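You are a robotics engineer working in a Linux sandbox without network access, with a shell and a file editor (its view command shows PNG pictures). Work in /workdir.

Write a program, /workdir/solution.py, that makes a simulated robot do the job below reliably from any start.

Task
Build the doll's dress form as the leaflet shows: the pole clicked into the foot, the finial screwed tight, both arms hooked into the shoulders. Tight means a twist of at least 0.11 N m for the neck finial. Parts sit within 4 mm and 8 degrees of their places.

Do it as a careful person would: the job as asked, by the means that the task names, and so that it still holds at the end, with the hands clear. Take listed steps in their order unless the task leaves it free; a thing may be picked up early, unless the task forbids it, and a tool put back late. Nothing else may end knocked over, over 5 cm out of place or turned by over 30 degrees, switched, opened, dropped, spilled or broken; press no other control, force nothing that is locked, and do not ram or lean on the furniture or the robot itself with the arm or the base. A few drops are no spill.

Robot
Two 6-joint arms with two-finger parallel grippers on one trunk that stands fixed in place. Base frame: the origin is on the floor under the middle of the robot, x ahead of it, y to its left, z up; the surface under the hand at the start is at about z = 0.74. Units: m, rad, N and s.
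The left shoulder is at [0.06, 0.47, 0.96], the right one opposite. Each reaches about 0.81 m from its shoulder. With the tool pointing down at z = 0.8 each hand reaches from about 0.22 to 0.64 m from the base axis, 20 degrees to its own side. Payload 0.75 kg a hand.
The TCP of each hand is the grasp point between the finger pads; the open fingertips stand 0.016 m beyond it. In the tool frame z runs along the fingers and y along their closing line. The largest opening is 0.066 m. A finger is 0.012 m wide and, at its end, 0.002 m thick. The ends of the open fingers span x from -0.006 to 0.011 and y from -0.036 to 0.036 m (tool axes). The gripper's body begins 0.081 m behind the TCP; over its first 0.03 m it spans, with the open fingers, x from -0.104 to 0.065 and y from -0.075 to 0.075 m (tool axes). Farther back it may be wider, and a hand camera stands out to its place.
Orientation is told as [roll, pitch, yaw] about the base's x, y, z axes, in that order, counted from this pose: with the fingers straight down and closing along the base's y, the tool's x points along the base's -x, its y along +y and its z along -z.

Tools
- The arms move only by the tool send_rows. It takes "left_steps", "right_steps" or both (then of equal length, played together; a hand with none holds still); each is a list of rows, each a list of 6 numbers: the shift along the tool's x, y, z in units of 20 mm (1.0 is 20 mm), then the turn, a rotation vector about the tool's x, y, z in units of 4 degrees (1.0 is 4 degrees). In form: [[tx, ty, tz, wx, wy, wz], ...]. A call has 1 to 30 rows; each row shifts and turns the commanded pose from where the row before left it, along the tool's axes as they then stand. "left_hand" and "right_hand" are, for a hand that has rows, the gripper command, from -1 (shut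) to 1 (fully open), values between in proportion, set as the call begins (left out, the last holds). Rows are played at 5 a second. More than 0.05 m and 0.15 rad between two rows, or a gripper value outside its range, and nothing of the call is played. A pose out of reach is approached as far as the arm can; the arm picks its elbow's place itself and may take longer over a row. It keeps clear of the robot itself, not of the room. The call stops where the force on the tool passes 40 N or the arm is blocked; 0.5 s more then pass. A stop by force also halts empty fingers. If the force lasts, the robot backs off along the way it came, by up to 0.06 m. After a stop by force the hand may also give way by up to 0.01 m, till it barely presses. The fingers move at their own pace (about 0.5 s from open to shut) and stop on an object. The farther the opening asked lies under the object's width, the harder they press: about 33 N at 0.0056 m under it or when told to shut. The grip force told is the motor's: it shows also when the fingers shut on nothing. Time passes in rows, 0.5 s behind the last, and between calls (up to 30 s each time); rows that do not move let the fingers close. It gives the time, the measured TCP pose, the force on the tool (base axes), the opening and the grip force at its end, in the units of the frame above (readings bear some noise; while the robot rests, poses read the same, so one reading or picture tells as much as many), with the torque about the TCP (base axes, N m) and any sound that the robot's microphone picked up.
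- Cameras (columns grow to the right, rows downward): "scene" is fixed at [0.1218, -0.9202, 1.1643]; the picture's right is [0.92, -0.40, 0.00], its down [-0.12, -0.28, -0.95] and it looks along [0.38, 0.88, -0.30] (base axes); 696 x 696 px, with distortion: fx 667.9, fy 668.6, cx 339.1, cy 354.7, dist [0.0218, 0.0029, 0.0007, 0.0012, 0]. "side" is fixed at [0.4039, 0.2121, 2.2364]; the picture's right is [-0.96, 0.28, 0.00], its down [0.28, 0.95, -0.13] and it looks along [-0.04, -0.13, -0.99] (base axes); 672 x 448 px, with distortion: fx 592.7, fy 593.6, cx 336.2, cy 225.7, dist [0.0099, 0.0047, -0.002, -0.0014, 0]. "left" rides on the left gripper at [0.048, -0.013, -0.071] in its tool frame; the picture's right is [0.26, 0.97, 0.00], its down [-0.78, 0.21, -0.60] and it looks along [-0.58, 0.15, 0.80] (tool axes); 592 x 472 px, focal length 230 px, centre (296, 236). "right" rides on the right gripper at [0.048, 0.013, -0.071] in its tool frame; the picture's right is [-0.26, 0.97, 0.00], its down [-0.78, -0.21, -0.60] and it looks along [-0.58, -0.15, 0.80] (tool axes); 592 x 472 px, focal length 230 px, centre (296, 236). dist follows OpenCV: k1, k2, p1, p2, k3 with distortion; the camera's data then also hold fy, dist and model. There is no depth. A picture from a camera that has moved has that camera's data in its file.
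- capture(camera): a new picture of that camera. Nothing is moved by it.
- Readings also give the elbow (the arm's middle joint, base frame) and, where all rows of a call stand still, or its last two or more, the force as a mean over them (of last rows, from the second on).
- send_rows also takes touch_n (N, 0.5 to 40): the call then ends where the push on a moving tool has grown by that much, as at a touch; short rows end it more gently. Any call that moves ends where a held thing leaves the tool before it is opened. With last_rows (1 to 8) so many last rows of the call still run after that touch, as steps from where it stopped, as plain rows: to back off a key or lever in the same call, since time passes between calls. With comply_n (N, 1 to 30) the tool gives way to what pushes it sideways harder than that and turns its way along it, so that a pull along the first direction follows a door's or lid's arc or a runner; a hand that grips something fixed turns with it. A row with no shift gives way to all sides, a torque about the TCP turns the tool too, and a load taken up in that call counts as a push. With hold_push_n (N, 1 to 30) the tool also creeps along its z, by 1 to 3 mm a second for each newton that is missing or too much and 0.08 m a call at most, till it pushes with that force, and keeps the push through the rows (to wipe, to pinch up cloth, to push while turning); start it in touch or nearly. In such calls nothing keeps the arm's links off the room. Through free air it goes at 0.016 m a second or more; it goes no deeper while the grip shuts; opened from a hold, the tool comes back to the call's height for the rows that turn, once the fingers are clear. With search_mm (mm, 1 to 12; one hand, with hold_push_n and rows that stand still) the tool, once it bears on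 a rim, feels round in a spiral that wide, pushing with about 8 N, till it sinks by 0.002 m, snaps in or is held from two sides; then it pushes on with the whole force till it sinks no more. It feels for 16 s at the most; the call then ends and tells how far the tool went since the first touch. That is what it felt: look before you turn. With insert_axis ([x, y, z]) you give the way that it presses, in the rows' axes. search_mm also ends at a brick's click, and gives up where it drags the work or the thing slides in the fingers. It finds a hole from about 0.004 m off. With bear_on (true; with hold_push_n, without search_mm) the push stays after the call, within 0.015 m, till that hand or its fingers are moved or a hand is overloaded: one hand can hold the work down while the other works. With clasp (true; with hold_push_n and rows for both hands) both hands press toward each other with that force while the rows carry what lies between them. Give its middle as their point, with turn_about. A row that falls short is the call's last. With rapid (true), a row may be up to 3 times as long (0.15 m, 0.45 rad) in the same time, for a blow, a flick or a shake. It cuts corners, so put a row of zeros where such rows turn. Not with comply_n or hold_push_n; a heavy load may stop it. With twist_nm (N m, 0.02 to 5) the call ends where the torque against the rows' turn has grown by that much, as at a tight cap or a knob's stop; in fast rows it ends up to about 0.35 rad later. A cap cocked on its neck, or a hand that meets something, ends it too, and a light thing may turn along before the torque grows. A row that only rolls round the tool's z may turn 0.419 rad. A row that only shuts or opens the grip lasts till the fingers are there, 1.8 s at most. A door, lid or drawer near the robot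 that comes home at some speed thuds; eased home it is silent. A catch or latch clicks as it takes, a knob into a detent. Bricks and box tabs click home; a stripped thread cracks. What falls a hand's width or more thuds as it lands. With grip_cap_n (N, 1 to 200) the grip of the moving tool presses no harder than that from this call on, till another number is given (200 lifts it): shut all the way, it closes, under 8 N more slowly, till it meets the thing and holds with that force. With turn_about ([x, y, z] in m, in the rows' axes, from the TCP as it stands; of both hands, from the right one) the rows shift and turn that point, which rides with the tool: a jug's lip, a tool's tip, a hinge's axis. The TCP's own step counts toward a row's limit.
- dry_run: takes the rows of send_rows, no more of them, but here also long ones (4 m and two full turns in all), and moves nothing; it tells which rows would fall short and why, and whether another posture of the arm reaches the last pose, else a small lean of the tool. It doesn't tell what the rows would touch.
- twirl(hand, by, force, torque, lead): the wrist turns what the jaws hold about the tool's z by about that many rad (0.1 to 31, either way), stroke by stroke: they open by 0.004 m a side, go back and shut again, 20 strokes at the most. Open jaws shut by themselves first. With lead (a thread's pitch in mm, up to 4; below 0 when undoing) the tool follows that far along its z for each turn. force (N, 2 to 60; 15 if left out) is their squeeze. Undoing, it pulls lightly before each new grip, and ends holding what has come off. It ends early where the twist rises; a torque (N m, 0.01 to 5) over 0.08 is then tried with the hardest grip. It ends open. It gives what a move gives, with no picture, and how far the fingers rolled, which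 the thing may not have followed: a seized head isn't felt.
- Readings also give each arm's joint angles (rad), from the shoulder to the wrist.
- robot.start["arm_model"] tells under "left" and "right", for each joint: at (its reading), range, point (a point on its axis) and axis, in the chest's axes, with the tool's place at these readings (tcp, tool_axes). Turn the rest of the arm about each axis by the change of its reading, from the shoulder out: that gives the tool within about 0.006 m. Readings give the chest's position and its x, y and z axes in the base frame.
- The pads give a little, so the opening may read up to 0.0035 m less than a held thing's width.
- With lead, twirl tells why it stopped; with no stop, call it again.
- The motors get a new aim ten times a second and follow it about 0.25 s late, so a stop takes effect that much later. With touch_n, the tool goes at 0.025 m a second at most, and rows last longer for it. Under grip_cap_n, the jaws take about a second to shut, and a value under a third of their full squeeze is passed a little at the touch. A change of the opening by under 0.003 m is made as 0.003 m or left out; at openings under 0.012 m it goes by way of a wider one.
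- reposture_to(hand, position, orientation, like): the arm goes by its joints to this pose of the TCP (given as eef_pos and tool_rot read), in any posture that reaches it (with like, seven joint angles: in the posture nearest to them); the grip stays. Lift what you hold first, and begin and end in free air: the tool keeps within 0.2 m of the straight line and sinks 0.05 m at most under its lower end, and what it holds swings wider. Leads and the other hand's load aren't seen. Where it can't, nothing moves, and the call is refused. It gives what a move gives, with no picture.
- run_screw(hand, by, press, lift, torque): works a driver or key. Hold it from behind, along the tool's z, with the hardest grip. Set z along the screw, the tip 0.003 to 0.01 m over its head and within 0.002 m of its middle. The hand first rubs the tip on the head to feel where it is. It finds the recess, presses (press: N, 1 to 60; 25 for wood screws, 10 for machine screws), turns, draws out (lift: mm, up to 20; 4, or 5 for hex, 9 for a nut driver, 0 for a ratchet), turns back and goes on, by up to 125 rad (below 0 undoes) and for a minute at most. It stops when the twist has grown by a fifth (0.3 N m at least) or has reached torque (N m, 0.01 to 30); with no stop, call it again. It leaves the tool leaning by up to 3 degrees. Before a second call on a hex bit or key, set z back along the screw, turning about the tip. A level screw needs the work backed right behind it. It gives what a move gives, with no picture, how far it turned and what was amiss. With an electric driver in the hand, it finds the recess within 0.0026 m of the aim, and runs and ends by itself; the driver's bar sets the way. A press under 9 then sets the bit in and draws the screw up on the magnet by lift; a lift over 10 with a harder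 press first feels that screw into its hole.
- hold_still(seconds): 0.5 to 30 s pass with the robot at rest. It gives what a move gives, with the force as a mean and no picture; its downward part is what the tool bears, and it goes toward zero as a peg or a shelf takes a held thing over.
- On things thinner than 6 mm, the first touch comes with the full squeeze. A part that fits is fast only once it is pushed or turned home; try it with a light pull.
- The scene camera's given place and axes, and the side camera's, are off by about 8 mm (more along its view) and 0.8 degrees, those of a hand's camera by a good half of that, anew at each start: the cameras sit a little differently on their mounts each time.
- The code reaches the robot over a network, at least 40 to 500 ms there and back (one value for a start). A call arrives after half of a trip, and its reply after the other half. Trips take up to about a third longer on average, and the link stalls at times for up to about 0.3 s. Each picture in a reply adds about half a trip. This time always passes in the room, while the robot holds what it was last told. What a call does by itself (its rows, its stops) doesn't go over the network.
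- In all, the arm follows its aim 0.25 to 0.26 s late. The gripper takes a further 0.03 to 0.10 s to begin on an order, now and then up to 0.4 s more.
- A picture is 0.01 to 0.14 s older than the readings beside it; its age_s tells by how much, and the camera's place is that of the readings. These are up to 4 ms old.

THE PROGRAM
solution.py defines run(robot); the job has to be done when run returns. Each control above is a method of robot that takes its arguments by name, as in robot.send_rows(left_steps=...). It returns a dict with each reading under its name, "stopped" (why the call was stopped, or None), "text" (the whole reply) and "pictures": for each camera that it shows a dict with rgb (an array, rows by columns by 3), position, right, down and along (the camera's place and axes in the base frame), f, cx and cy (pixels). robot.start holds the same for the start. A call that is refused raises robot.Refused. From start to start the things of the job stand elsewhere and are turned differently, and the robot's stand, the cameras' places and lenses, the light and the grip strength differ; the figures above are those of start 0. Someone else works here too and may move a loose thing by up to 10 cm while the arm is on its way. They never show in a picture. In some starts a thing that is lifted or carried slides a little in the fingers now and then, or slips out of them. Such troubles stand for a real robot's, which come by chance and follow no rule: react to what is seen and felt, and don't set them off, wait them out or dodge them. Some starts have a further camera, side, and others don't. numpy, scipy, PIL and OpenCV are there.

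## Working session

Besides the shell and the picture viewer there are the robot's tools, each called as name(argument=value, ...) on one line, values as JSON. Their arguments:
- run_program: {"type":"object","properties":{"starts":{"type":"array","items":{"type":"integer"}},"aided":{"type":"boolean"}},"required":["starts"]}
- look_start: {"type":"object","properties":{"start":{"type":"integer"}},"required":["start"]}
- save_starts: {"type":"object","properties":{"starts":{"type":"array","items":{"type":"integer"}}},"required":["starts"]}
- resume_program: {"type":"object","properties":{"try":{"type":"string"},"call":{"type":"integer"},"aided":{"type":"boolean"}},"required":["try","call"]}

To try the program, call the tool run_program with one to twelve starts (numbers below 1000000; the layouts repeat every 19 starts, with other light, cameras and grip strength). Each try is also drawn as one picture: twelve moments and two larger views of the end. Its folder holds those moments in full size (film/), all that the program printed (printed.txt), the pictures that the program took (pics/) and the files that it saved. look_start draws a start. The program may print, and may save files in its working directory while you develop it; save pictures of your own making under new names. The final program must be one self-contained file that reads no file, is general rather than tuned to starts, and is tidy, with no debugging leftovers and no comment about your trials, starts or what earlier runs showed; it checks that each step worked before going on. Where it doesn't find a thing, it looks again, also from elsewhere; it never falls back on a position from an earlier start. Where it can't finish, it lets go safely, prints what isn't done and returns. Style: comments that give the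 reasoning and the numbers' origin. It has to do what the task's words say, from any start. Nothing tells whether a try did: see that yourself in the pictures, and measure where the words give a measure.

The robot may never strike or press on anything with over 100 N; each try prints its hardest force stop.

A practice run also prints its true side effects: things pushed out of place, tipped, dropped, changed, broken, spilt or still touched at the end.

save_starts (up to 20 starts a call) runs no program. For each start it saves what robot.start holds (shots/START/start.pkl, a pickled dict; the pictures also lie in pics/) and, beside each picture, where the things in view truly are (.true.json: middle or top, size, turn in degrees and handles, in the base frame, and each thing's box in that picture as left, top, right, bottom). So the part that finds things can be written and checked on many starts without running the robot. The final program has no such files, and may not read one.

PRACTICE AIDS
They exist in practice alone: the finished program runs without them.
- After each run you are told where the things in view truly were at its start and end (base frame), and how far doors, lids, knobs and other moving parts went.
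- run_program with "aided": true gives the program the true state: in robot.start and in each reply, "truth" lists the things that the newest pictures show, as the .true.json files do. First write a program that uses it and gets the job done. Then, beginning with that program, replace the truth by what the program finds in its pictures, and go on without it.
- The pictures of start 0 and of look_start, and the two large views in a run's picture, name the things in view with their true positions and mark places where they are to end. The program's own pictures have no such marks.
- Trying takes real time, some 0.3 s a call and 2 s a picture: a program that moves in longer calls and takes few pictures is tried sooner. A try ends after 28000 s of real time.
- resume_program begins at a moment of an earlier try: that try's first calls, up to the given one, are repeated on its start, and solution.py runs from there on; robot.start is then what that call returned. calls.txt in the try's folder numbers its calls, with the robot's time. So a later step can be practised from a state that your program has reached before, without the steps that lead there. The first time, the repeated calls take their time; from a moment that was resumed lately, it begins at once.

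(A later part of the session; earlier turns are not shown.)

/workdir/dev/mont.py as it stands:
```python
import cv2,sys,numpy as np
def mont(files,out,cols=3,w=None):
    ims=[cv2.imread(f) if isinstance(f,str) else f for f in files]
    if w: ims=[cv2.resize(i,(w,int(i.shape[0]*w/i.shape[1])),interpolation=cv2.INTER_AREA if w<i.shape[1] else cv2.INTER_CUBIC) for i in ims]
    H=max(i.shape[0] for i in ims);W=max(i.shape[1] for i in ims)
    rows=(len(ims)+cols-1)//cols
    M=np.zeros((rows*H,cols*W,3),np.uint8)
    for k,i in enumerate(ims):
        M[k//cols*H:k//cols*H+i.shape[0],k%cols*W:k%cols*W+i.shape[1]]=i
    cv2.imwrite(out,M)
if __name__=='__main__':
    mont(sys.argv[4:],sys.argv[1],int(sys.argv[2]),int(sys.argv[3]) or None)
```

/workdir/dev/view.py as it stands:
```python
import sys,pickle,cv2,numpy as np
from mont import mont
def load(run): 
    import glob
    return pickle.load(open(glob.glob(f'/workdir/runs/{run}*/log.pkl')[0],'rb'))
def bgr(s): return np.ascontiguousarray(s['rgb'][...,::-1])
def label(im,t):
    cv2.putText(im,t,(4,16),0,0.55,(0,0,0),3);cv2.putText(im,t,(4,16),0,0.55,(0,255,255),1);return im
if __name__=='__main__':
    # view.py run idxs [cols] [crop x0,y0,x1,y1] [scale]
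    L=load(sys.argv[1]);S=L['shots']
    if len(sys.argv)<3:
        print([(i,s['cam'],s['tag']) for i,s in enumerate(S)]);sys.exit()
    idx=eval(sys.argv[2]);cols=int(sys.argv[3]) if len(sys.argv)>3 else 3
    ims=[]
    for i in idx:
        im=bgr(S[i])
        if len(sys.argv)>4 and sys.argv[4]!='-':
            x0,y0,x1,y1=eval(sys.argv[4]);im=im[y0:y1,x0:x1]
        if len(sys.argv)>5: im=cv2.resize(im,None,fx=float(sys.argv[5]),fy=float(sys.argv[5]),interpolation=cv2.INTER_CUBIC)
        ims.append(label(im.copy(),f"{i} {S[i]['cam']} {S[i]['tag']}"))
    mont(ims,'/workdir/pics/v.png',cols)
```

run_program(starts=[0], aided=true)

```text
start 0: the program ran to its end; ended at 101 s after 56 calls; force stops 0; side effects: df pole is still touched; picture: runs/011_start0/film.png
truly, at the start (base frame, m): dress form foot middle [0.43, 0.06, 0.754], turned -90.0 degrees; pole sleeve middle [0.524, -0.291, 0.77], turned 80.0 degrees; hip block middle [0.3, 0.245, 0.768], turned -90.0 degrees; waist disc middle [0.3, 0.38, 0.749], turned -90.0 degrees; waist block middle [0.4, 0.245, 0.759], turned -90.0 degrees; waist disc middle [0.421, 0.375, 0.749], turned -115.0 degrees; chest block middle [0.5, 0.245, 0.763], turned -90.0 degrees; shoulder block middle [0.5, 0.38, 0.755], turned -90.0 degrees; neck block middle [0.5, -0.21, 0.757], turned -90.0 degrees; padded arm middle [0.365, -0.173, 0.753], turned -90.0 degrees; padded arm middle [0.365, -0.258, 0.753], turned -90.0 degrees; square pole middle [0.402, -0.09, 0.762], turned -90.0 degrees; neck finial middle [0.5, -0.15, 0.761], turned -90.0 degrees; form block tray middle [0.4, 0.31, 0.746], turned -90.0 degrees; form fittings tray middle [0.4, -0.19, 0.748], turned -90.0 degrees
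truly, at the end (base frame, m): dress form foot middle [0.43, 0.06, 0.755], turned -90.0 degrees; pole sleeve middle [0.524, -0.291, 0.77], turned 80.0 degrees; hip block middle [0.3, 0.245, 0.768], turned -90.0 degrees; waist disc middle [0.3, 0.38, 0.749], turned -90.0 degrees; waist block middle [0.4, 0.245, 0.759], turned -90.0 degrees; waist disc middle [0.421, 0.375, 0.749], turned -115.0 degrees; chest block middle [0.5, 0.245, 0.763], turned -90.0 degrees; shoulder block middle [0.5, 0.38, 0.755], turned -90.0 degrees; neck block middle [0.5, -0.21, 0.757], turned -90.0 degrees; padded arm middle [0.365, -0.173, 0.753], turned -90.0 degrees; padded arm middle [0.365, -0.258, 0.753], turned -90.0 degrees; square pole middle [0.435, 0.071, 0.879], turned 0.0 degrees; neck finial middle [0.5, -0.15, 0.761], turned -90.0 degrees; form block tray middle [0.4, 0.31, 0.746], turned -90.0 degrees; form fittings tray middle [0.4, -0.19, 0.748], turned -90.0 degrees; leaflet middle [0.73, -0.265, 0.873], turned -83.0 degrees
right [-1.5  2.6 -1.  10.5  5.5 -0.8]
right [-0.5  1.9 -0.4  7.2  0.9 -2.2]
right [-0.9 -0.1 -1.4  0.6  8.8 -0.1]
right [  0.6   1.9   3.2   8.8 -10.9   4.3]
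right [ 1.2 -2.5  0.5 -4.5 -4.9 -4.3]
left [-1.1 -2.7 -0.1 -0.7  3.  -2.9]
left [  2.1   0.8   0.3  -6.6 -12.1   4.8]
left [ 0.7  0.6 -1.8  1.3  2.2 -0.4]
left [  1.7  -2.3   3.7  -9.9 -14.4  -2. ]
left [-1.7  2.1 -1.4  4.7  3.   0.8]
foot [430.7  61.4 740. ] r[ -0.   0. -89.] 0.9571428571428572 [0.43, 0.06, 0.754] y-90 t0
CHECKPOINT foot call 23 t=47
pole [273.6 -89.4 761.8] r[-0.  90.   0.2] 0.9777777777777777
True [-0.2 -0.2  0.2 -4.3 -1.2  1.6]
gap 0.0092
held [ -0.6  -0.6   2.3   9.6 -13.3   3.8] 0.9006622516556292
ease 0.4119188115154113 [ 0.7  0.8  1.4  1.8  0.9 -2.2]
True [ 0.1 -0.1  0.9 -2.2 -1.1  0.2]
held [-0.7  1.  -2.  -0.1  5.7  5.9] 0.8785310734463276 rel [ 0.8 -1.5 43.5] r[   0.6   -0.4 -179.9] [0.429, 0.061, 0.912] y1 t1
False [ 0.7 -0.3 -1.2 -3.2  0.2 -2.2]
held [ 0.6  0.3 -0.1  0.6  4.9  2.2] 0.9024390243902439 rel [-0.1 -0.4 31.4] r[ -0.6   0.3 179.9] [0.43, 0.062, 0.9] y1 t0
True
CHECKPOINT over call 46 t=86
-0.005 [ 1.  -0.1  3.4  2.7 -1.6 -2.7] [-2.2 -0.9  2.5] rel [-0.2  1.2 26.2] r[  0.2  -0.1 179.8]
-0.012 [ 0.8 -0.6  1.7  3.9  2.1 -3.4] [ 2.2  0.5 -0.9] rel [ 0.2  0.6 17.5] r[  0.4   0.2 179.8]
-0.019 [ 0.1  0.2  2.9  2.8 -1.  -1. ] [-9.4 -7.5  2.4] rel [-0.6  0.2 11.8] r[  0.3  -0.1 179.9]
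[0.43, 0.062, 0.882] y1 t1 [0.43, 0.06, 0.754] y-90 t0
CHECKPOINT in call 50 t=92
8 [ 1.5  1.8 -3.2 25.  -2.8 -0.5] [-12.5 -11.2  12.4] [-0.47, 0.05, -0.24]
[0.431, 0.064, 0.879] y1 t2 [0.43, 0.06, 0.754] y-90 t0
16 [ 2.9  5.3 -4.5 53.4 -3.6 -0.3] [-12.5 -11.5  19.4] [-0.42, 0.21, -0.26]
[0.433, 0.068, 0.878] y0 t4 [0.43, 0.06, 0.754] y-90 t0
24 [  5.2   8.4  -4.6  81.1 -11.   -0.3] [-16.2 -17.1  27.3] [-0.3, 0.35, -0.24]
[0.435, 0.071, 0.879] y0 t6 [0.43, 0.06, 0.755] y-90 t1
```

```bash
cd /workdir/dev; python3 - <<'E'
from view import *
L=load('011')
for c in L['calls'][48:56:2]: print(c[0],[k for k in c[2] if not k.startswith(('left','right','chest'))], [l for l in c[2]['text'].split('\n') if not l.startswith(('left_','right_','chest'))])
print(len(L['shots']))
E
python3 view.py 011 "[17,18,20]" 3 "150,0,450,300" 1.6
```

```text
send_rows ['stopped', 'text', 'time_s'] ['time_s: 92.5', "right joints allow a turn about the tool's z of: [5.411, -0.698]"]
send_rows ['stopped', 'text', 'time_s'] ['time_s: 95.2', "right joints allow a turn about the tool's z of: [5.411, -0.524]"]
send_rows ['stopped', 'text', 'time_s'] ['time_s: 97.8', "right joints allow a turn about the tool's z of: [5.411, -0.524]"]
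send_rows ['stopped', 'text', 'time_s'] ['time_s: 100.5', "right joints allow a turn about the tool's z of: [5.411, -0.524]"]
21
```

View /workdir/pics/v.png

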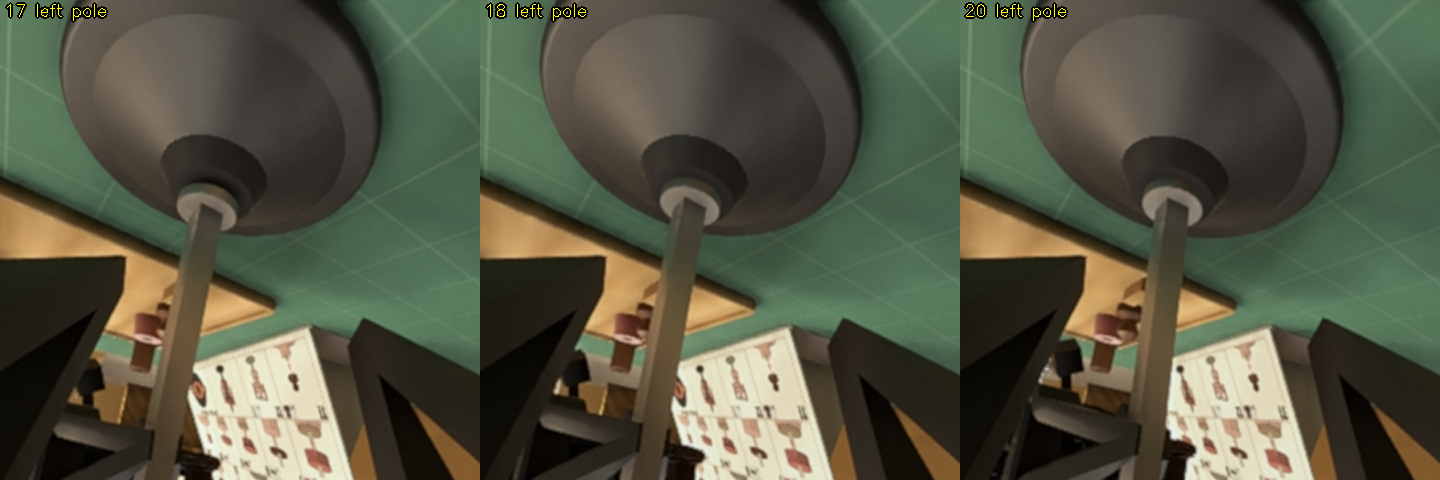

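```bash
cd /workdir/dev; wc -l src/*.py exp/*.py; cat src/a_head.py src/b_arm.py
```

```text
   83 src/a_head.py
  106 src/b_arm.py
  159 src/c_grid.py
  106 src/d_shape.py
   44 src/e_parts.py
  130 src/f_vision.py
  121 src/g_move.py
   99 src/h_room.py
   79 exp/dbg.py
   44 exp/e1.py
   21 exp/e2.py
   36 exp/e3.py
 1028 total
"""Build the doll's dress form as the leaflet shows."""
import functools
import itertools

import cv2
import numpy as np

TABLE = 0.74              # height of the bench, from the task's text
MM = 1e-3
DEG = np.pi / 180
X, Y, Z = np.eye(3)


class Stuck(Exception):
    """A step could not be done."""


# ---------------------------------------------------------------------------
# Poses are 4 x 4 matrices.

def unit(v):
    return v / np.maximum(np.linalg.norm(v, axis=-1, keepdims=True), 1e-12)


def norm(v):
    return float(np.linalg.norm(v))


def rot(vector):
    return cv2.Rodrigues(np.asarray(vector, float))[0]


def rotvec(R):
    return cv2.Rodrigues(np.ascontiguousarray(R[:3, :3]))[0].ravel()


def pose(p=(0, 0, 0), R=np.eye(3)):
    T = np.eye(4)
    T[:3, :3], T[:3, 3] = R, p
    return T


def inv(T):
    return pose(-T[:3, :3].T @ T[:3, 3], T[:3, :3].T)


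def apply(T, points):
    return np.asarray(points) @ T[:3, :3].T + T[:3, 3]


def moved(T, shift=(0, 0, 0), turn=(0, 0, 0)):
    """T shifted, and turned about its own origin, both in the outer frame's axes."""
    return pose(T[:3, 3] + shift, rot(turn) @ T[:3, :3])


def offset(T, goal):
    """The shift and the turn that `moved` needs to take T to the goal."""
    return np.r_[goal[:3, 3] - T[:3, 3], rotvec(goal[:3, :3] @ T[:3, :3].T)]


def turned_about(T, point, turn):
    R = rot(turn)
    return pose(point - R @ point, R) @ T


def wrap(angle, period=2 * np.pi):
    return (angle + period / 2) % period - period / 2


def heading(v):
    return float(np.arctan2(v[1], v[0]))


def level(azimuth):
    return np.array([np.cos(azimuth), np.sin(azimuth), 0.0])


DOWN = np.diag([-1.0, 1.0, -1.0])      # the tool's axes at roll = pitch = yaw = 0


def hand_pose(p, azimuth, tilt):
    """Fingers down, then tipped by `tilt` toward `azimuth`; the closing line stays level."""
    return pose(p, rot(azimuth * Z) @ rot(-tilt * Y) @ DOWN)


# ---------------------------------------------------------------------------
# The arms

JOINTS = [0, 1, 3, 4, 5, 6]            # the third of the seven readings is always zero
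LINK_TO_TOOL = np.array([[0, 0, 1.0], [0, 1, 0], [-1, 0, 0]])


class Arm:
    """Kinematics of one arm, and what is known of its state.

    `bias` (added to the joint readings) and `mount` (the camera on the tool) are
    found from the pictures, see Calibration.
    """

    FRICTION = np.array([2.5, 19, 9, 3, 4, 3]) * 1e-3    # how far (rad) a joint comes to rest behind its command

    def __init__(self, name, start):
        self.name = name
        self.side = 1 if name == "right" else -1      # the left arm is the right one's mirror image
        model = start["arm_model"][name]
        points = np.array(model["point"]) + np.round(start["chest position"], 3)
        tcp = np.array(model["tcp"]) + np.round(start["chest position"], 3)
        self.shoulder = points[1]
        upper = points[3] - points[1]
        self.lengths = norm(upper), norm(points[5] - points[3]), norm(tcp - points[5])
        self.crank = np.arccos(upper[2] / norm(upper)) - model["at"][1]
        self.limits = np.array(model["range"])[JOINTS]
        self.read(start)
        self.q = np.array(model["at"])[JOINTS]
        self.command = self.fk(self.q)
        self.told_mount = inv(self.command) @ camera_pose(start["pictures"][name])
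        self.mount = self.told_mount
        self.bias = np.zeros(6)
        self.friction = self.FRICTION.copy()          # both are learnt from where moves end
        self.droop = np.array([0, -4, -4, 0, 0, 0]) * 1e-3
        self.held = None
        self.mat_colour = None

    def frames(self, q):
        """The tool's pose, and a point on each joint's axis with that axis."""
        upper, fore, tool = self.lengths
        base = rot(self.side * q[0] * Z)
        forearm = base @ rot((q[1] + q[2] - np.pi / 2) * Y)
        rolled = forearm @ rot(self.side * q[3] * X)
        hand = rolled @ rot(q[4] * Y) @ rot(self.side * q[5] * X)
        elbow = self.shoulder + upper * base @ [np.sin(q[1] + self.crank), 0, np.cos(q[1] + self.crank)]
        wrist = elbow + fore * forearm[:, 0]
        points = np.array([self.shoulder, self.shoulder, elbow, wrist, wrist, wrist])
        axes = np.array([self.side * Z, base[:, 1], base[:, 1], self.side * forearm[:, 0],
                         rolled[:, 1], self.side * hand[:, 0]])
        return pose(wrist + tool * hand[:, 0], hand @ LINK_TO_TOOL), points, axes

    def fk(self, q):
        return self.frames(q)[0]

    def jacobian(self, q, point=(0, 0, 0)):
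        """How a point of the tool (tool axes) shifts, and the tool turns, with the joints."""
        T, points, axes = self.frames(q)
        return np.r_[np.cross(axes, apply(T, point) - points).T, axes.T]

    def ik(self, T):
        """Joint angles with the elbow up and the wrist bent down, or None if out of reach."""
        upper, fore, tool = self.lengths
        v = T[:3, 3] - tool * T[:3, 2] - self.shoulder
        r = norm(v)
        if not 0.1 < r < upper + fore:
            return None
        lean = np.arccos(v[2] / r) - np.arccos((upper ** 2 + r ** 2 - fore ** 2) / (2 * upper * r))
        bend = np.arccos((r ** 2 - upper ** 2 - fore ** 2) / (2 * upper * fore))
        forearm = rot(heading(v) * Z) @ rot((lean + bend - np.pi / 2) * Y)
        W = forearm.T @ T[:3, :3] @ LINK_TO_TOOL.T
        return np.array([self.side * heading(v), lean - self.crank, bend + self.crank,
                         self.side * np.arctan2(W[1, 0], -W[2, 0]), np.arccos(np.clip(W[0, 0], -1, 1)),
                         self.side * np.arctan2(W[0, 1], W[0, 2])])

    def ease(self, T):
        """How far (rad) the posture for T is from a joint's end, a stretched elbow or a straight wrist."""
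        q = self.ik(T)
        if q is None:
            return -1.0
        ends = np.minimum(q - self.bias - self.limits[:, 0], self.limits[:, 1] - q + self.bias)
        return min(ends.min(), q[2] - self.crank - 0.2, q[4] - 0.15, 2.5 - abs(q[3]))

    def read(self, reply):
        """Take over a reply. The TCP's position is told finer than the joint angles, so it refines them."""
        q = np.array(reply[self.name + "_joint angles"])[JOINTS]
        J = self.jacobian(q)[:3]
        miss = np.array(reply[self.name + "_eef_pos"]) - self.fk(q)[:3, 3]
        self.q = q + J.T @ np.linalg.solve(J @ J.T + 0.01 * np.eye(3), miss)
        self.gap = reply[self.name + "_finger_gap"]
        self.force = np.array(reply[self.name + "_force"])

    @property
    def tool(self):
        """Where the tool truly is."""
        return self.fk(self.q + self.bias)

    def outward(self, point):
        return heading(point - self.shoulder)


def camera_pose(picture):
    U, _, V = np.linalg.svd(np.c_[picture["right"], picture["down"], picture["along"]])
    return pose(picture["position"], U @ V)
```

```bash
cd /workdir/dev; cat src/c_grid.py src/d_shape.py src/e_parts.py
```

```text
# ---------------------------------------------------------------------------
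# Self-calibration. The readings are off by millimetres and degrees, while the fits have
# 0.3 mm of play. The cutting mat's ruled squares give a hand camera's true pose.

SQUARE = 0.05             # the ruling's pitch, measured against the trays' known size


def mat_mask(rgb):
    r, g, b = cv2.GaussianBlur(rgb.astype(np.float32), (0, 0), 1.5).transpose(2, 0, 1)
    green = (g > 1.08 * r) & (g > 1.05 * b)
    if green.sum() < 500:
        return np.zeros(green.shape, np.uint8)
    green &= g > 0.42 * np.percentile(g[green], 75)      # the black fingers mirror the mat dimly
    return cv2.morphologyEx(green.astype(np.uint8), cv2.MORPH_CLOSE, np.ones((3, 3)))


def ruling_points(rgb):
    """Points on the crests of the mat's pale lines, and the lines' normals, in pixels."""
    mat = cv2.erode(mat_mask(rgb), np.ones((11, 11))) > 0
    if not mat.any():
        return np.zeros((0, 2)), np.zeros((0, 2))
    light = np.log(cv2.GaussianBlur(rgb.astype(np.float32) @ np.float32([.45, .4, .15]), (0, 0), 1.2) + 8)
    gx, gy, xx, yy, xy = (cv2.Sobel(light, -1, i, j) / (8 if i + j == 1 else 4)
                          for i, j in ((1, 0), (0, 1), (2, 0), (0, 2), (1, 1)))
    curve = np.maximum(np.hypot((xx - yy) / 2, xy) - (xx + yy) / 2, 1e-6)
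    angle = 0.5 * np.arctan2(-2 * xy, yy - xx)
    to_crest = (gx * np.cos(angle) + gy * np.sin(angle)) / curve
    grain = 1.48 * np.median(np.abs(xx[mat]))
    crest = mat & (np.abs(to_crest) < 0.6) & (curve > max(2.5 * grain, 0.003))
    crest[:3] = crest[-3:] = crest[:, :3] = crest[:, -3:] = False
    _, labels, stats, _ = cv2.connectedComponentsWithStats(crest.astype(np.uint8))
    crest &= stats[labels, cv2.CC_STAT_AREA] >= 8
    c, s, total = (cv2.GaussianBlur(crest * curve * w, (0, 0), 2.5)
                   for w in (np.cos(2 * angle), np.sin(2 * angle), 1))
    crest &= np.hypot(c, s) > 0.8 * total                # straight runs only, no crossings
    v, u = np.nonzero(crest)
    own, mean = angle[crest], 0.5 * np.arctan2(s, c)[crest]
    points = np.c_[u, v] + to_crest[crest][:, None] * np.c_[np.cos(own), np.sin(own)]
    return points, np.c_[np.cos(mean), np.sin(mean)]


def pose_over_mat(picture, guess, slack):
    """The camera's pose in the mat's frame (lines at whole squares, the mat at z = 0).

    Returns it with its information matrix, or None if too little ruling shows.
    `slack` is how far (rad) the guess's turn may be off.
    """
    uv, n = ruling_points(picture["rgb"])
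    p, R = guess[:3, 3], guess[:3, :3]
    rays = np.c_[(uv - (picture["cx"], picture["cy"])) / picture["f"], np.ones(len(uv))]
    steep = unit(rays) @ R[2] < -0.3
    rays, n = rays[steep], n[steep]
    if len(rays) < 150:
        return None
    # The turn: each bit of line spans a plane with the camera that must hold the x or the y axis.
    planes = unit(np.cross(rays, np.c_[-n[:, 1], n[:, 0], np.zeros(len(n))]))
    for scale in (0.12, 0.08, 0.05, 0.03, 0.03, 0.03):
        W = planes @ R.T
        k = (np.abs(W[:, 0]) < np.abs(W[:, 1])).astype(int)      # the coordinate that the line keeps
        along = np.eye(3)[1 - k]
        r, J = (W * along).sum(1), np.cross(W, along)
        w = 0.1 / (scale * (1 + (r / scale) ** 2)) ** 2
        R = rot(-np.linalg.solve((J.T * w) @ J + np.eye(3) / slack ** 2,
                                 (J.T * w) @ r + rotvec(R @ guess[:3, :3].T) / slack ** 2)) @ R
    rays, k = rays[np.abs(r) < 0.08], k[np.abs(r) < 0.08]
    if min(k.sum(), (1 - k).sum()) < 40:
        return None
    # The height at which the lines repeat with the right pitch; their phase gives x and y.
    i, D = np.arange(len(k)), rays @ R.T
    heights = p[2] + np.arange(-0.4, 0.4, 0.02) * slack
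    waves = unit(D)[:, 2] ** 2 * np.exp(-2j * np.pi * heights[:, None] * D[i, k] / D[:, 2] / SQUARE)
    waves = np.c_[waves[:, k == 0].sum(1), waves[:, k == 1].sum(1)]
    best = np.abs(waves).sum(1).argmax()
    xy = -np.angle(waves[best]) / (2 * np.pi) * SQUARE
    p = np.r_[p[:2] + wrap(xy - p[:2], SQUARE), heights[best]]
    # All six together, on the points' distance from their lines in pixels.
    for scale in (4, 3, 2, 1.5, 1, 0.7, 0.5, 0.5):
        D = rays @ R.T
        line = np.round((p[k] - p[2] * D[i, k] / D[:, 2]) / SQUARE) * SQUARE
        plane, by_shift = np.zeros((2, len(k), 3))
        plane[i, k], plane[:, 2] = -p[2], p[k] - line
        by_shift[i, k], by_shift[:, 2] = D[:, 2], -D[i, k]
        gain = picture["f"] / np.linalg.norm((plane @ R)[:, :2], axis=1)
        r, J = (plane * D).sum(1) * gain, np.c_[by_shift, np.cross(D, plane)] * gain[:, None]
        w = 1 / (1 + (r / scale) ** 2) ** 2
        info = (J.T * w) @ J + 10 * np.eye(6)
        step = -np.linalg.solve(info, (J.T * w) @ r)
        p, R = p + step[:3], rot(step[3:]) @ R
    # Neighbouring points err alike, so each counts as if good to 1 px though they scatter by 0.2.
    return (pose(p, R), info) if np.mean(np.abs(r) < 1) > 0.85 else None


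class Calibration:
    """Least squares for both arms' joint biases and camera mounts and for where the mat lies."""

    # Expected sizes: per arm six biases, the mount's shift and turn; then the mat's x, y and turn.
    SPREAD = np.r_[np.tile(np.r_[.008, .005, .005, .03, .02, .08, [.004] * 3, [.008] * 3], 2), 1, 1, .01]
    # What the model leaves unexplained in one picture.
    NOISE = np.diag(np.r_[[0.3 * MM] * 3, [1.2e-3] * 3] ** 2)

    def __init__(self, arms):
        self.arms = arms
        self.x = np.zeros(len(self.SPREAD))
        self.sights = []

    @property
    def mat(self):
        return pose((self.x[24], self.x[25], TABLE), rot(self.x[26] * Z))

    def count(self, arm):
        return sum(sight[0] is arm for sight in self.sights)

    def locate(self, arm, picture):
        """The true pose of the camera for a new picture, which also betters the calibration."""
        q = arm.ik(camera_pose(picture) @ inv(arm.told_mount))
        if q is not None and np.abs(q - arm.q).max() < 0.2:
            arm.q = q
        settled = self.count(arm) >= 5
        guess = arm.tool @ arm.mount
        found = pose_over_mat(picture, inv(self.mat) @ guess, 0.01 if settled else 0.07)
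        if found is None:
            return guess
        seen, cov = found[0], np.linalg.inv(found[1])
        miss = offset(guess, self.mat @ seen)
        if settled and (norm(miss[:3]) > 8 * MM or norm(miss[3:]) > 2 * DEG):
            return guess
        if not settled:
            # All squares look alike. The camera's turn and height, which don't hang on that,
            # first take out most of the arm's error; then the nearest square is the right one.
            self.solve(self.sights + [(arm, arm.q, seen, cov + np.diag([1, 1, 0, 0, 0, 0]))])
            place = (inv(self.mat) @ arm.tool @ arm.mount)[:2, 3]
            seen[:2, 3] = place + wrap(seen[:2, 3] - place, SQUARE)
        self.sights.append((arm, arm.q, seen, cov))
        self.solve(self.sights)
        guess = arm.tool @ arm.mount
        step = self.NOISE @ np.linalg.solve(self.NOISE + cov, offset(guess, self.mat @ seen))
        return moved(guess, step[:3], step[3:])

    def solve(self, sights):
        for _ in range(3 if len(sights) < 16 else 1):
            H, g = np.diag(self.SPREAD ** -2), -self.x / self.SPREAD ** 2
            for arm, q, seen, cov in sights:
                T, at = arm.fk(q + arm.bias), 12 * self.arms.index(arm)
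                camera = self.mat @ seen
                J = np.zeros((6, len(self.x)))
                J[:, at:at + 6] = arm.jacobian(q + arm.bias, arm.mount[:3, 3])
                J[:3, at + 6:at + 9] = J[3:, at + 9:at + 12] = T[:3, :3]
                J[0, 24] = J[1, 25] = J[5, 26] = -1
                J[:3, 26] = -np.cross(Z, camera[:3, 3] - self.mat[:3, 3])
                miss, W = offset(T @ arm.mount, camera), np.linalg.inv(self.NOISE + cov)
                if self.count(arm) > 6:                  # a picture taken under load counts less
                    W /= max(1, miss @ W @ miss / 12)
                H += J.T @ W @ J
                g += J.T @ W @ miss
            self.x += np.linalg.solve(H, g)
            for arm, x in zip(self.arms, self.x[:24].reshape(2, 12)):
                arm.bias, arm.mount = x[:6].copy(), moved(arm.told_mount, x[6:9], x[9:])


# ---------------------------------------------------------------------------
# Shapes. A solid is a convex body: 18 rows (nx, ny, nz, d) with n . p <= d inside.

def rings(*profile, sides=48, at=(0, 0, 0)):
    """Vertices [ring, corner] of a round or oval body from (z, radius) or (z, half x, half y), in mm."""
    z, a, b = np.array([(ring[0], ring[1], ring[-1]) for ring in profile], float).T[..., None]
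    angle = 2 * np.pi * (np.arange(sides) + 0.5) / sides
    grow = np.sqrt(2) if sides == 4 else 1
    return (np.stack([grow * a * np.cos(angle), grow * b * np.sin(angle), z + 0 * angle], -1) + at) * MM


def boxes(*profile):
    """Vertices of a square-cornered body from (z, x from, x to, y from, y to), in mm."""
    return np.array([[(x1, y1, z), (x0, y1, z), (x0, y0, z), (x1, y0, z)] for z, x0, x1, y0, y1 in profile]) * MM


def side_normals(V):
    W = np.roll(V, -1, 1)
    return unit(np.cross(W[1:] - V[:-1], V[1:] - W[:-1]))


def solids_of(V):
    V = V[:, ::max(1, V.shape[1] // 16)]
    N = side_normals(V)
    return np.array([np.r_[np.resize(np.c_[n, (n * low).sum(1)], (16, 4)), [[0, 0, -1, -low[0, 2]], [0, 0, 1, high[0, 2]]]]
                     for n, low, high in zip(N, V[:-1], V[1:])])


def carried(T, solids):
    n = solids[..., :3] @ T[:3, :3].T
    return np.concatenate([n, solids[..., 3:] + n @ T[:3, 3:]], -1)


def distance(solids, points):
    """A lower bound on each point's distance from the nearest solid; negative inside."""
    return (solids[..., :3] @ points.T - solids[..., 3:]).max(1).min(0)


def hidden(solids, eye, points):
    """Which points the solids hide from the eye. They are shrunk a little, so none hides its own outline."""
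    start = solids[..., :3] @ points.T - solids[..., 3:] + 0.3 * MM
    change = solids[..., :3] @ eye[:, None] - solids[..., 3:] + 0.3 * MM - start
    crossing = -start / np.where(np.abs(change) < 1e-12, 1e-12, change)
    enter, leave = np.where(change < 0, crossing, 0).max(1), np.where(change >= 0, crossing, 1).min(1)
    return (np.minimum(leave, 1) > np.maximum(enter, 0)).any(0)


class Shape:
    """Edges (two ends, two face normals), solids and surface points of a rigid thing."""

    def __init__(self, bodies=(), holes=(), parts=()):
        edges, solids, points = [], [], []
        for V in bodies:
            W, N = np.roll(V, -1, 1), side_normals(V)
            cap = np.tile(Z, (1, V.shape[1], 1))
            faces = np.concatenate([-cap, N, cap])
            edges += [np.stack([V, W, faces[:-1], faces[1:]], 2), np.stack([V[:-1], V[1:], np.roll(N, 1, 1), N], 2)]
            solids.append(solids_of(V))
            for low, high in zip(V[:-1], V[1:]):
                points += list(np.linspace(low, high, 2 + int(abs(high - low)[0, 2] / (12 * MM)))[:, ::max(1, len(low) // 16)])
        for V in holes:                                  # outlines on a top face; the normals make them sharp
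            edges.append(np.stack([V, np.roll(V, -1, 1), Z + 0 * V, 0.5 * Z + 0 * V], 2))
        for shape, T in parts:
            edges.append(np.concatenate([apply(T, shape.edges[:, :2]), shape.edges[:, 2:] @ T[:3, :3].T], 1))
            solids.append(carried(T, shape.solids))
            points.append(apply(T, shape.points))
        self.edges = np.concatenate([e.reshape(-1, 4, 3) for e in edges])
        self.solids, self.points = np.concatenate(solids), np.concatenate(points)
        self.sharp = (self.edges[:, 2] * self.edges[:, 3]).sum(1) < 0.85

    def outline(self, eye, step, limit=300):
        """Points that show as edges from the eye, about `step` rad apart, and the edges' directions."""
        A, B, one, two = self.edges.transpose(1, 0, 2)
        sight = eye - (A + B) / 2
        one, two = (one * unit(sight)).sum(1), (two * unit(sight)).sum(1)
        shown = ((one > 0) != (two > 0)) | (self.sharp & (np.minimum(one, two) > 0.08))
        A, along, sight = A[shown], (B - A)[shown], sight[shown]
        span = np.linalg.norm(np.cross(along, sight), axis=1) / (sight ** 2).sum(1)
        ends = np.r_[0, np.cumsum(span)]
        step = max(step, ends[-1] / limit)
        at = np.arange(step / 2, ends[-1], step)
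        k = np.searchsorted(ends, at) - 1
        points = A[k] + along[k] * ((at - ends[k]) / span[k])[:, None]
        seen = ~hidden(self.solids, eye, points)
        return points[seen], unit(along[k][seen])


# The gripper in the tool frame: the task's figures, filled in from pictures of one hand taken by the other.
FINGER = boxes((-81, -17, 19, 7, 28), (-46, -23, 26.5, 4, 29), (-40, -19, 23, 3, 24), (16.5, -4, 5.5, 0, 2.5))
HAND = [boxes((-112, -23, 25, -75, 75), (-81, -23, 25, -75, 75)),            # the fingers' rail
        boxes((-230, -28, 28, -32, 32), (-112, -28, 28, -32, 32)),           # the wrist
        boxes((-140, -112, -25, -34, 34), (-108, -118, -60, -34, 34), (-81, -102, -90, -34, 34)),   # a bracket
        boxes((-100, 25, 65, -28, 28), (-66, 38, 62, -28, 28))]              # the camera
MIRROR = np.diag([1.0, -1, 1, 1])


def finger_poses(gap):
    return pose(gap / 2 * Y), MIRROR @ pose(gap / 2 * Y)


@functools.lru_cache(256)
def hand_shape(gap_mm):
    finger = Shape([FINGER])
    return Shape(HAND, parts=[(finger, T) for T in finger_poses(gap_mm * MM)])


# ---------------------------------------------------------------------------
# The kit. Sizes (mm) were measured in close pictures. Each part's z runs up the finished
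# form from the middle of its underside, and its x along its longer width.

def square(z, x=0, half=(5.2, 5.2)):
    return rings((z, *half), sides=4, at=(x, 0, 0))


class Part:
    def __init__(self, name, colour, shape, period, grip_height):
        self.name, self.colour, self.shape = name, colour, shape
        self.period = period * DEG                       # the turn after which it looks the same
        self.grip_height = grip_height * MM
        self.height = shape.points[:, 2].max()
        self.pose = None                                 # where it lies, or its pose in the hand that holds it


def kit():
    def block(name, colour, period, grip_height, *profile, slots=()):
        top = profile[-1][0]
        holes = [square(top)] + [square(top, x, (2.75, 5.75)) for x in slots]
        return Part(name, colour, Shape([rings(*profile)], holes), period, grip_height)

    ball = [(22.3 - 10.7 * np.cos(a), 10.7 * np.sin(a)) for a in np.linspace(0.5, 3.05, 9)]
    pole = Shape([rings((0, 3.6), (3.5, 5), (240, 5), (244, 3.2), sides=4), rings((19, 11.8), (23, 11.8)),
                  rings((244, 2.8), (257.5, 2.8), sides=16)])
    arm = Shape([rings((0, 2.5), (2.5, 6), (7, 7.8), (50, 10), (97, 11.5), (106, 10), (112, 5), sides=32),
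                 boxes((112, -4, 37.5, -5, 5), (115, -4, 37.5, -5, 5)),
                 boxes((99, 33.5, 37.5, -5, 5), (112, 33.5, 37.5, -5, 5))])
    return [block("foot", "iron", 90, 22, (0, 61.8), (6.9, 61.8), (10.6, 50), (20, 21.9), (27.8, 17.1)),
            Part("pole", "chrome", pole, 90, 120),
            block("sleeve", "brown", 90, 36, (0, 11.9), (3.8, 14.2), (46.2, 14.2), (50, 11.9)),
            block("hip", "pink", 180, 25, (0, 42.8, 24.2), (18.3, 45.8, 28.8), (27.5, 43.9, 27.9), (46, 36.9, 23.3)),
            block("lower disc", "brown", 180, 4, (0, 36.4, 22.9), (8.4, 36.4, 22.9)),
            block("waist", "pink", 180, 18, (0, 36, 22.7), (28, 36, 22.7)),
            block("upper disc", "brown", 180, 4, (0, 36.4, 22.9), (8.4, 36.4, 22.9)),
            block("chest", "pink", 180, 27, (0, 37.2, 23.3), (31, 46.3, 29.3), (36, 46, 29.1)),
            block("shoulder", "pink", 180, 10, (0, 46.2, 29), (8, 46.4, 29.3), (20, 42.2, 25.2), slots=(-26, 26)),
            block("neck", "pink", 90, 12, (0, 19), (24, 16)),
            Part("finial", "brown", Shape([rings((0, 16), (8.6, 16), (13.7, 6)), rings(*ball, sides=16)]), 360, 22),
            Part("first arm", "pink", arm, 360, 55),
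            Part("second arm", "pink", arm, 360, 55)]
```

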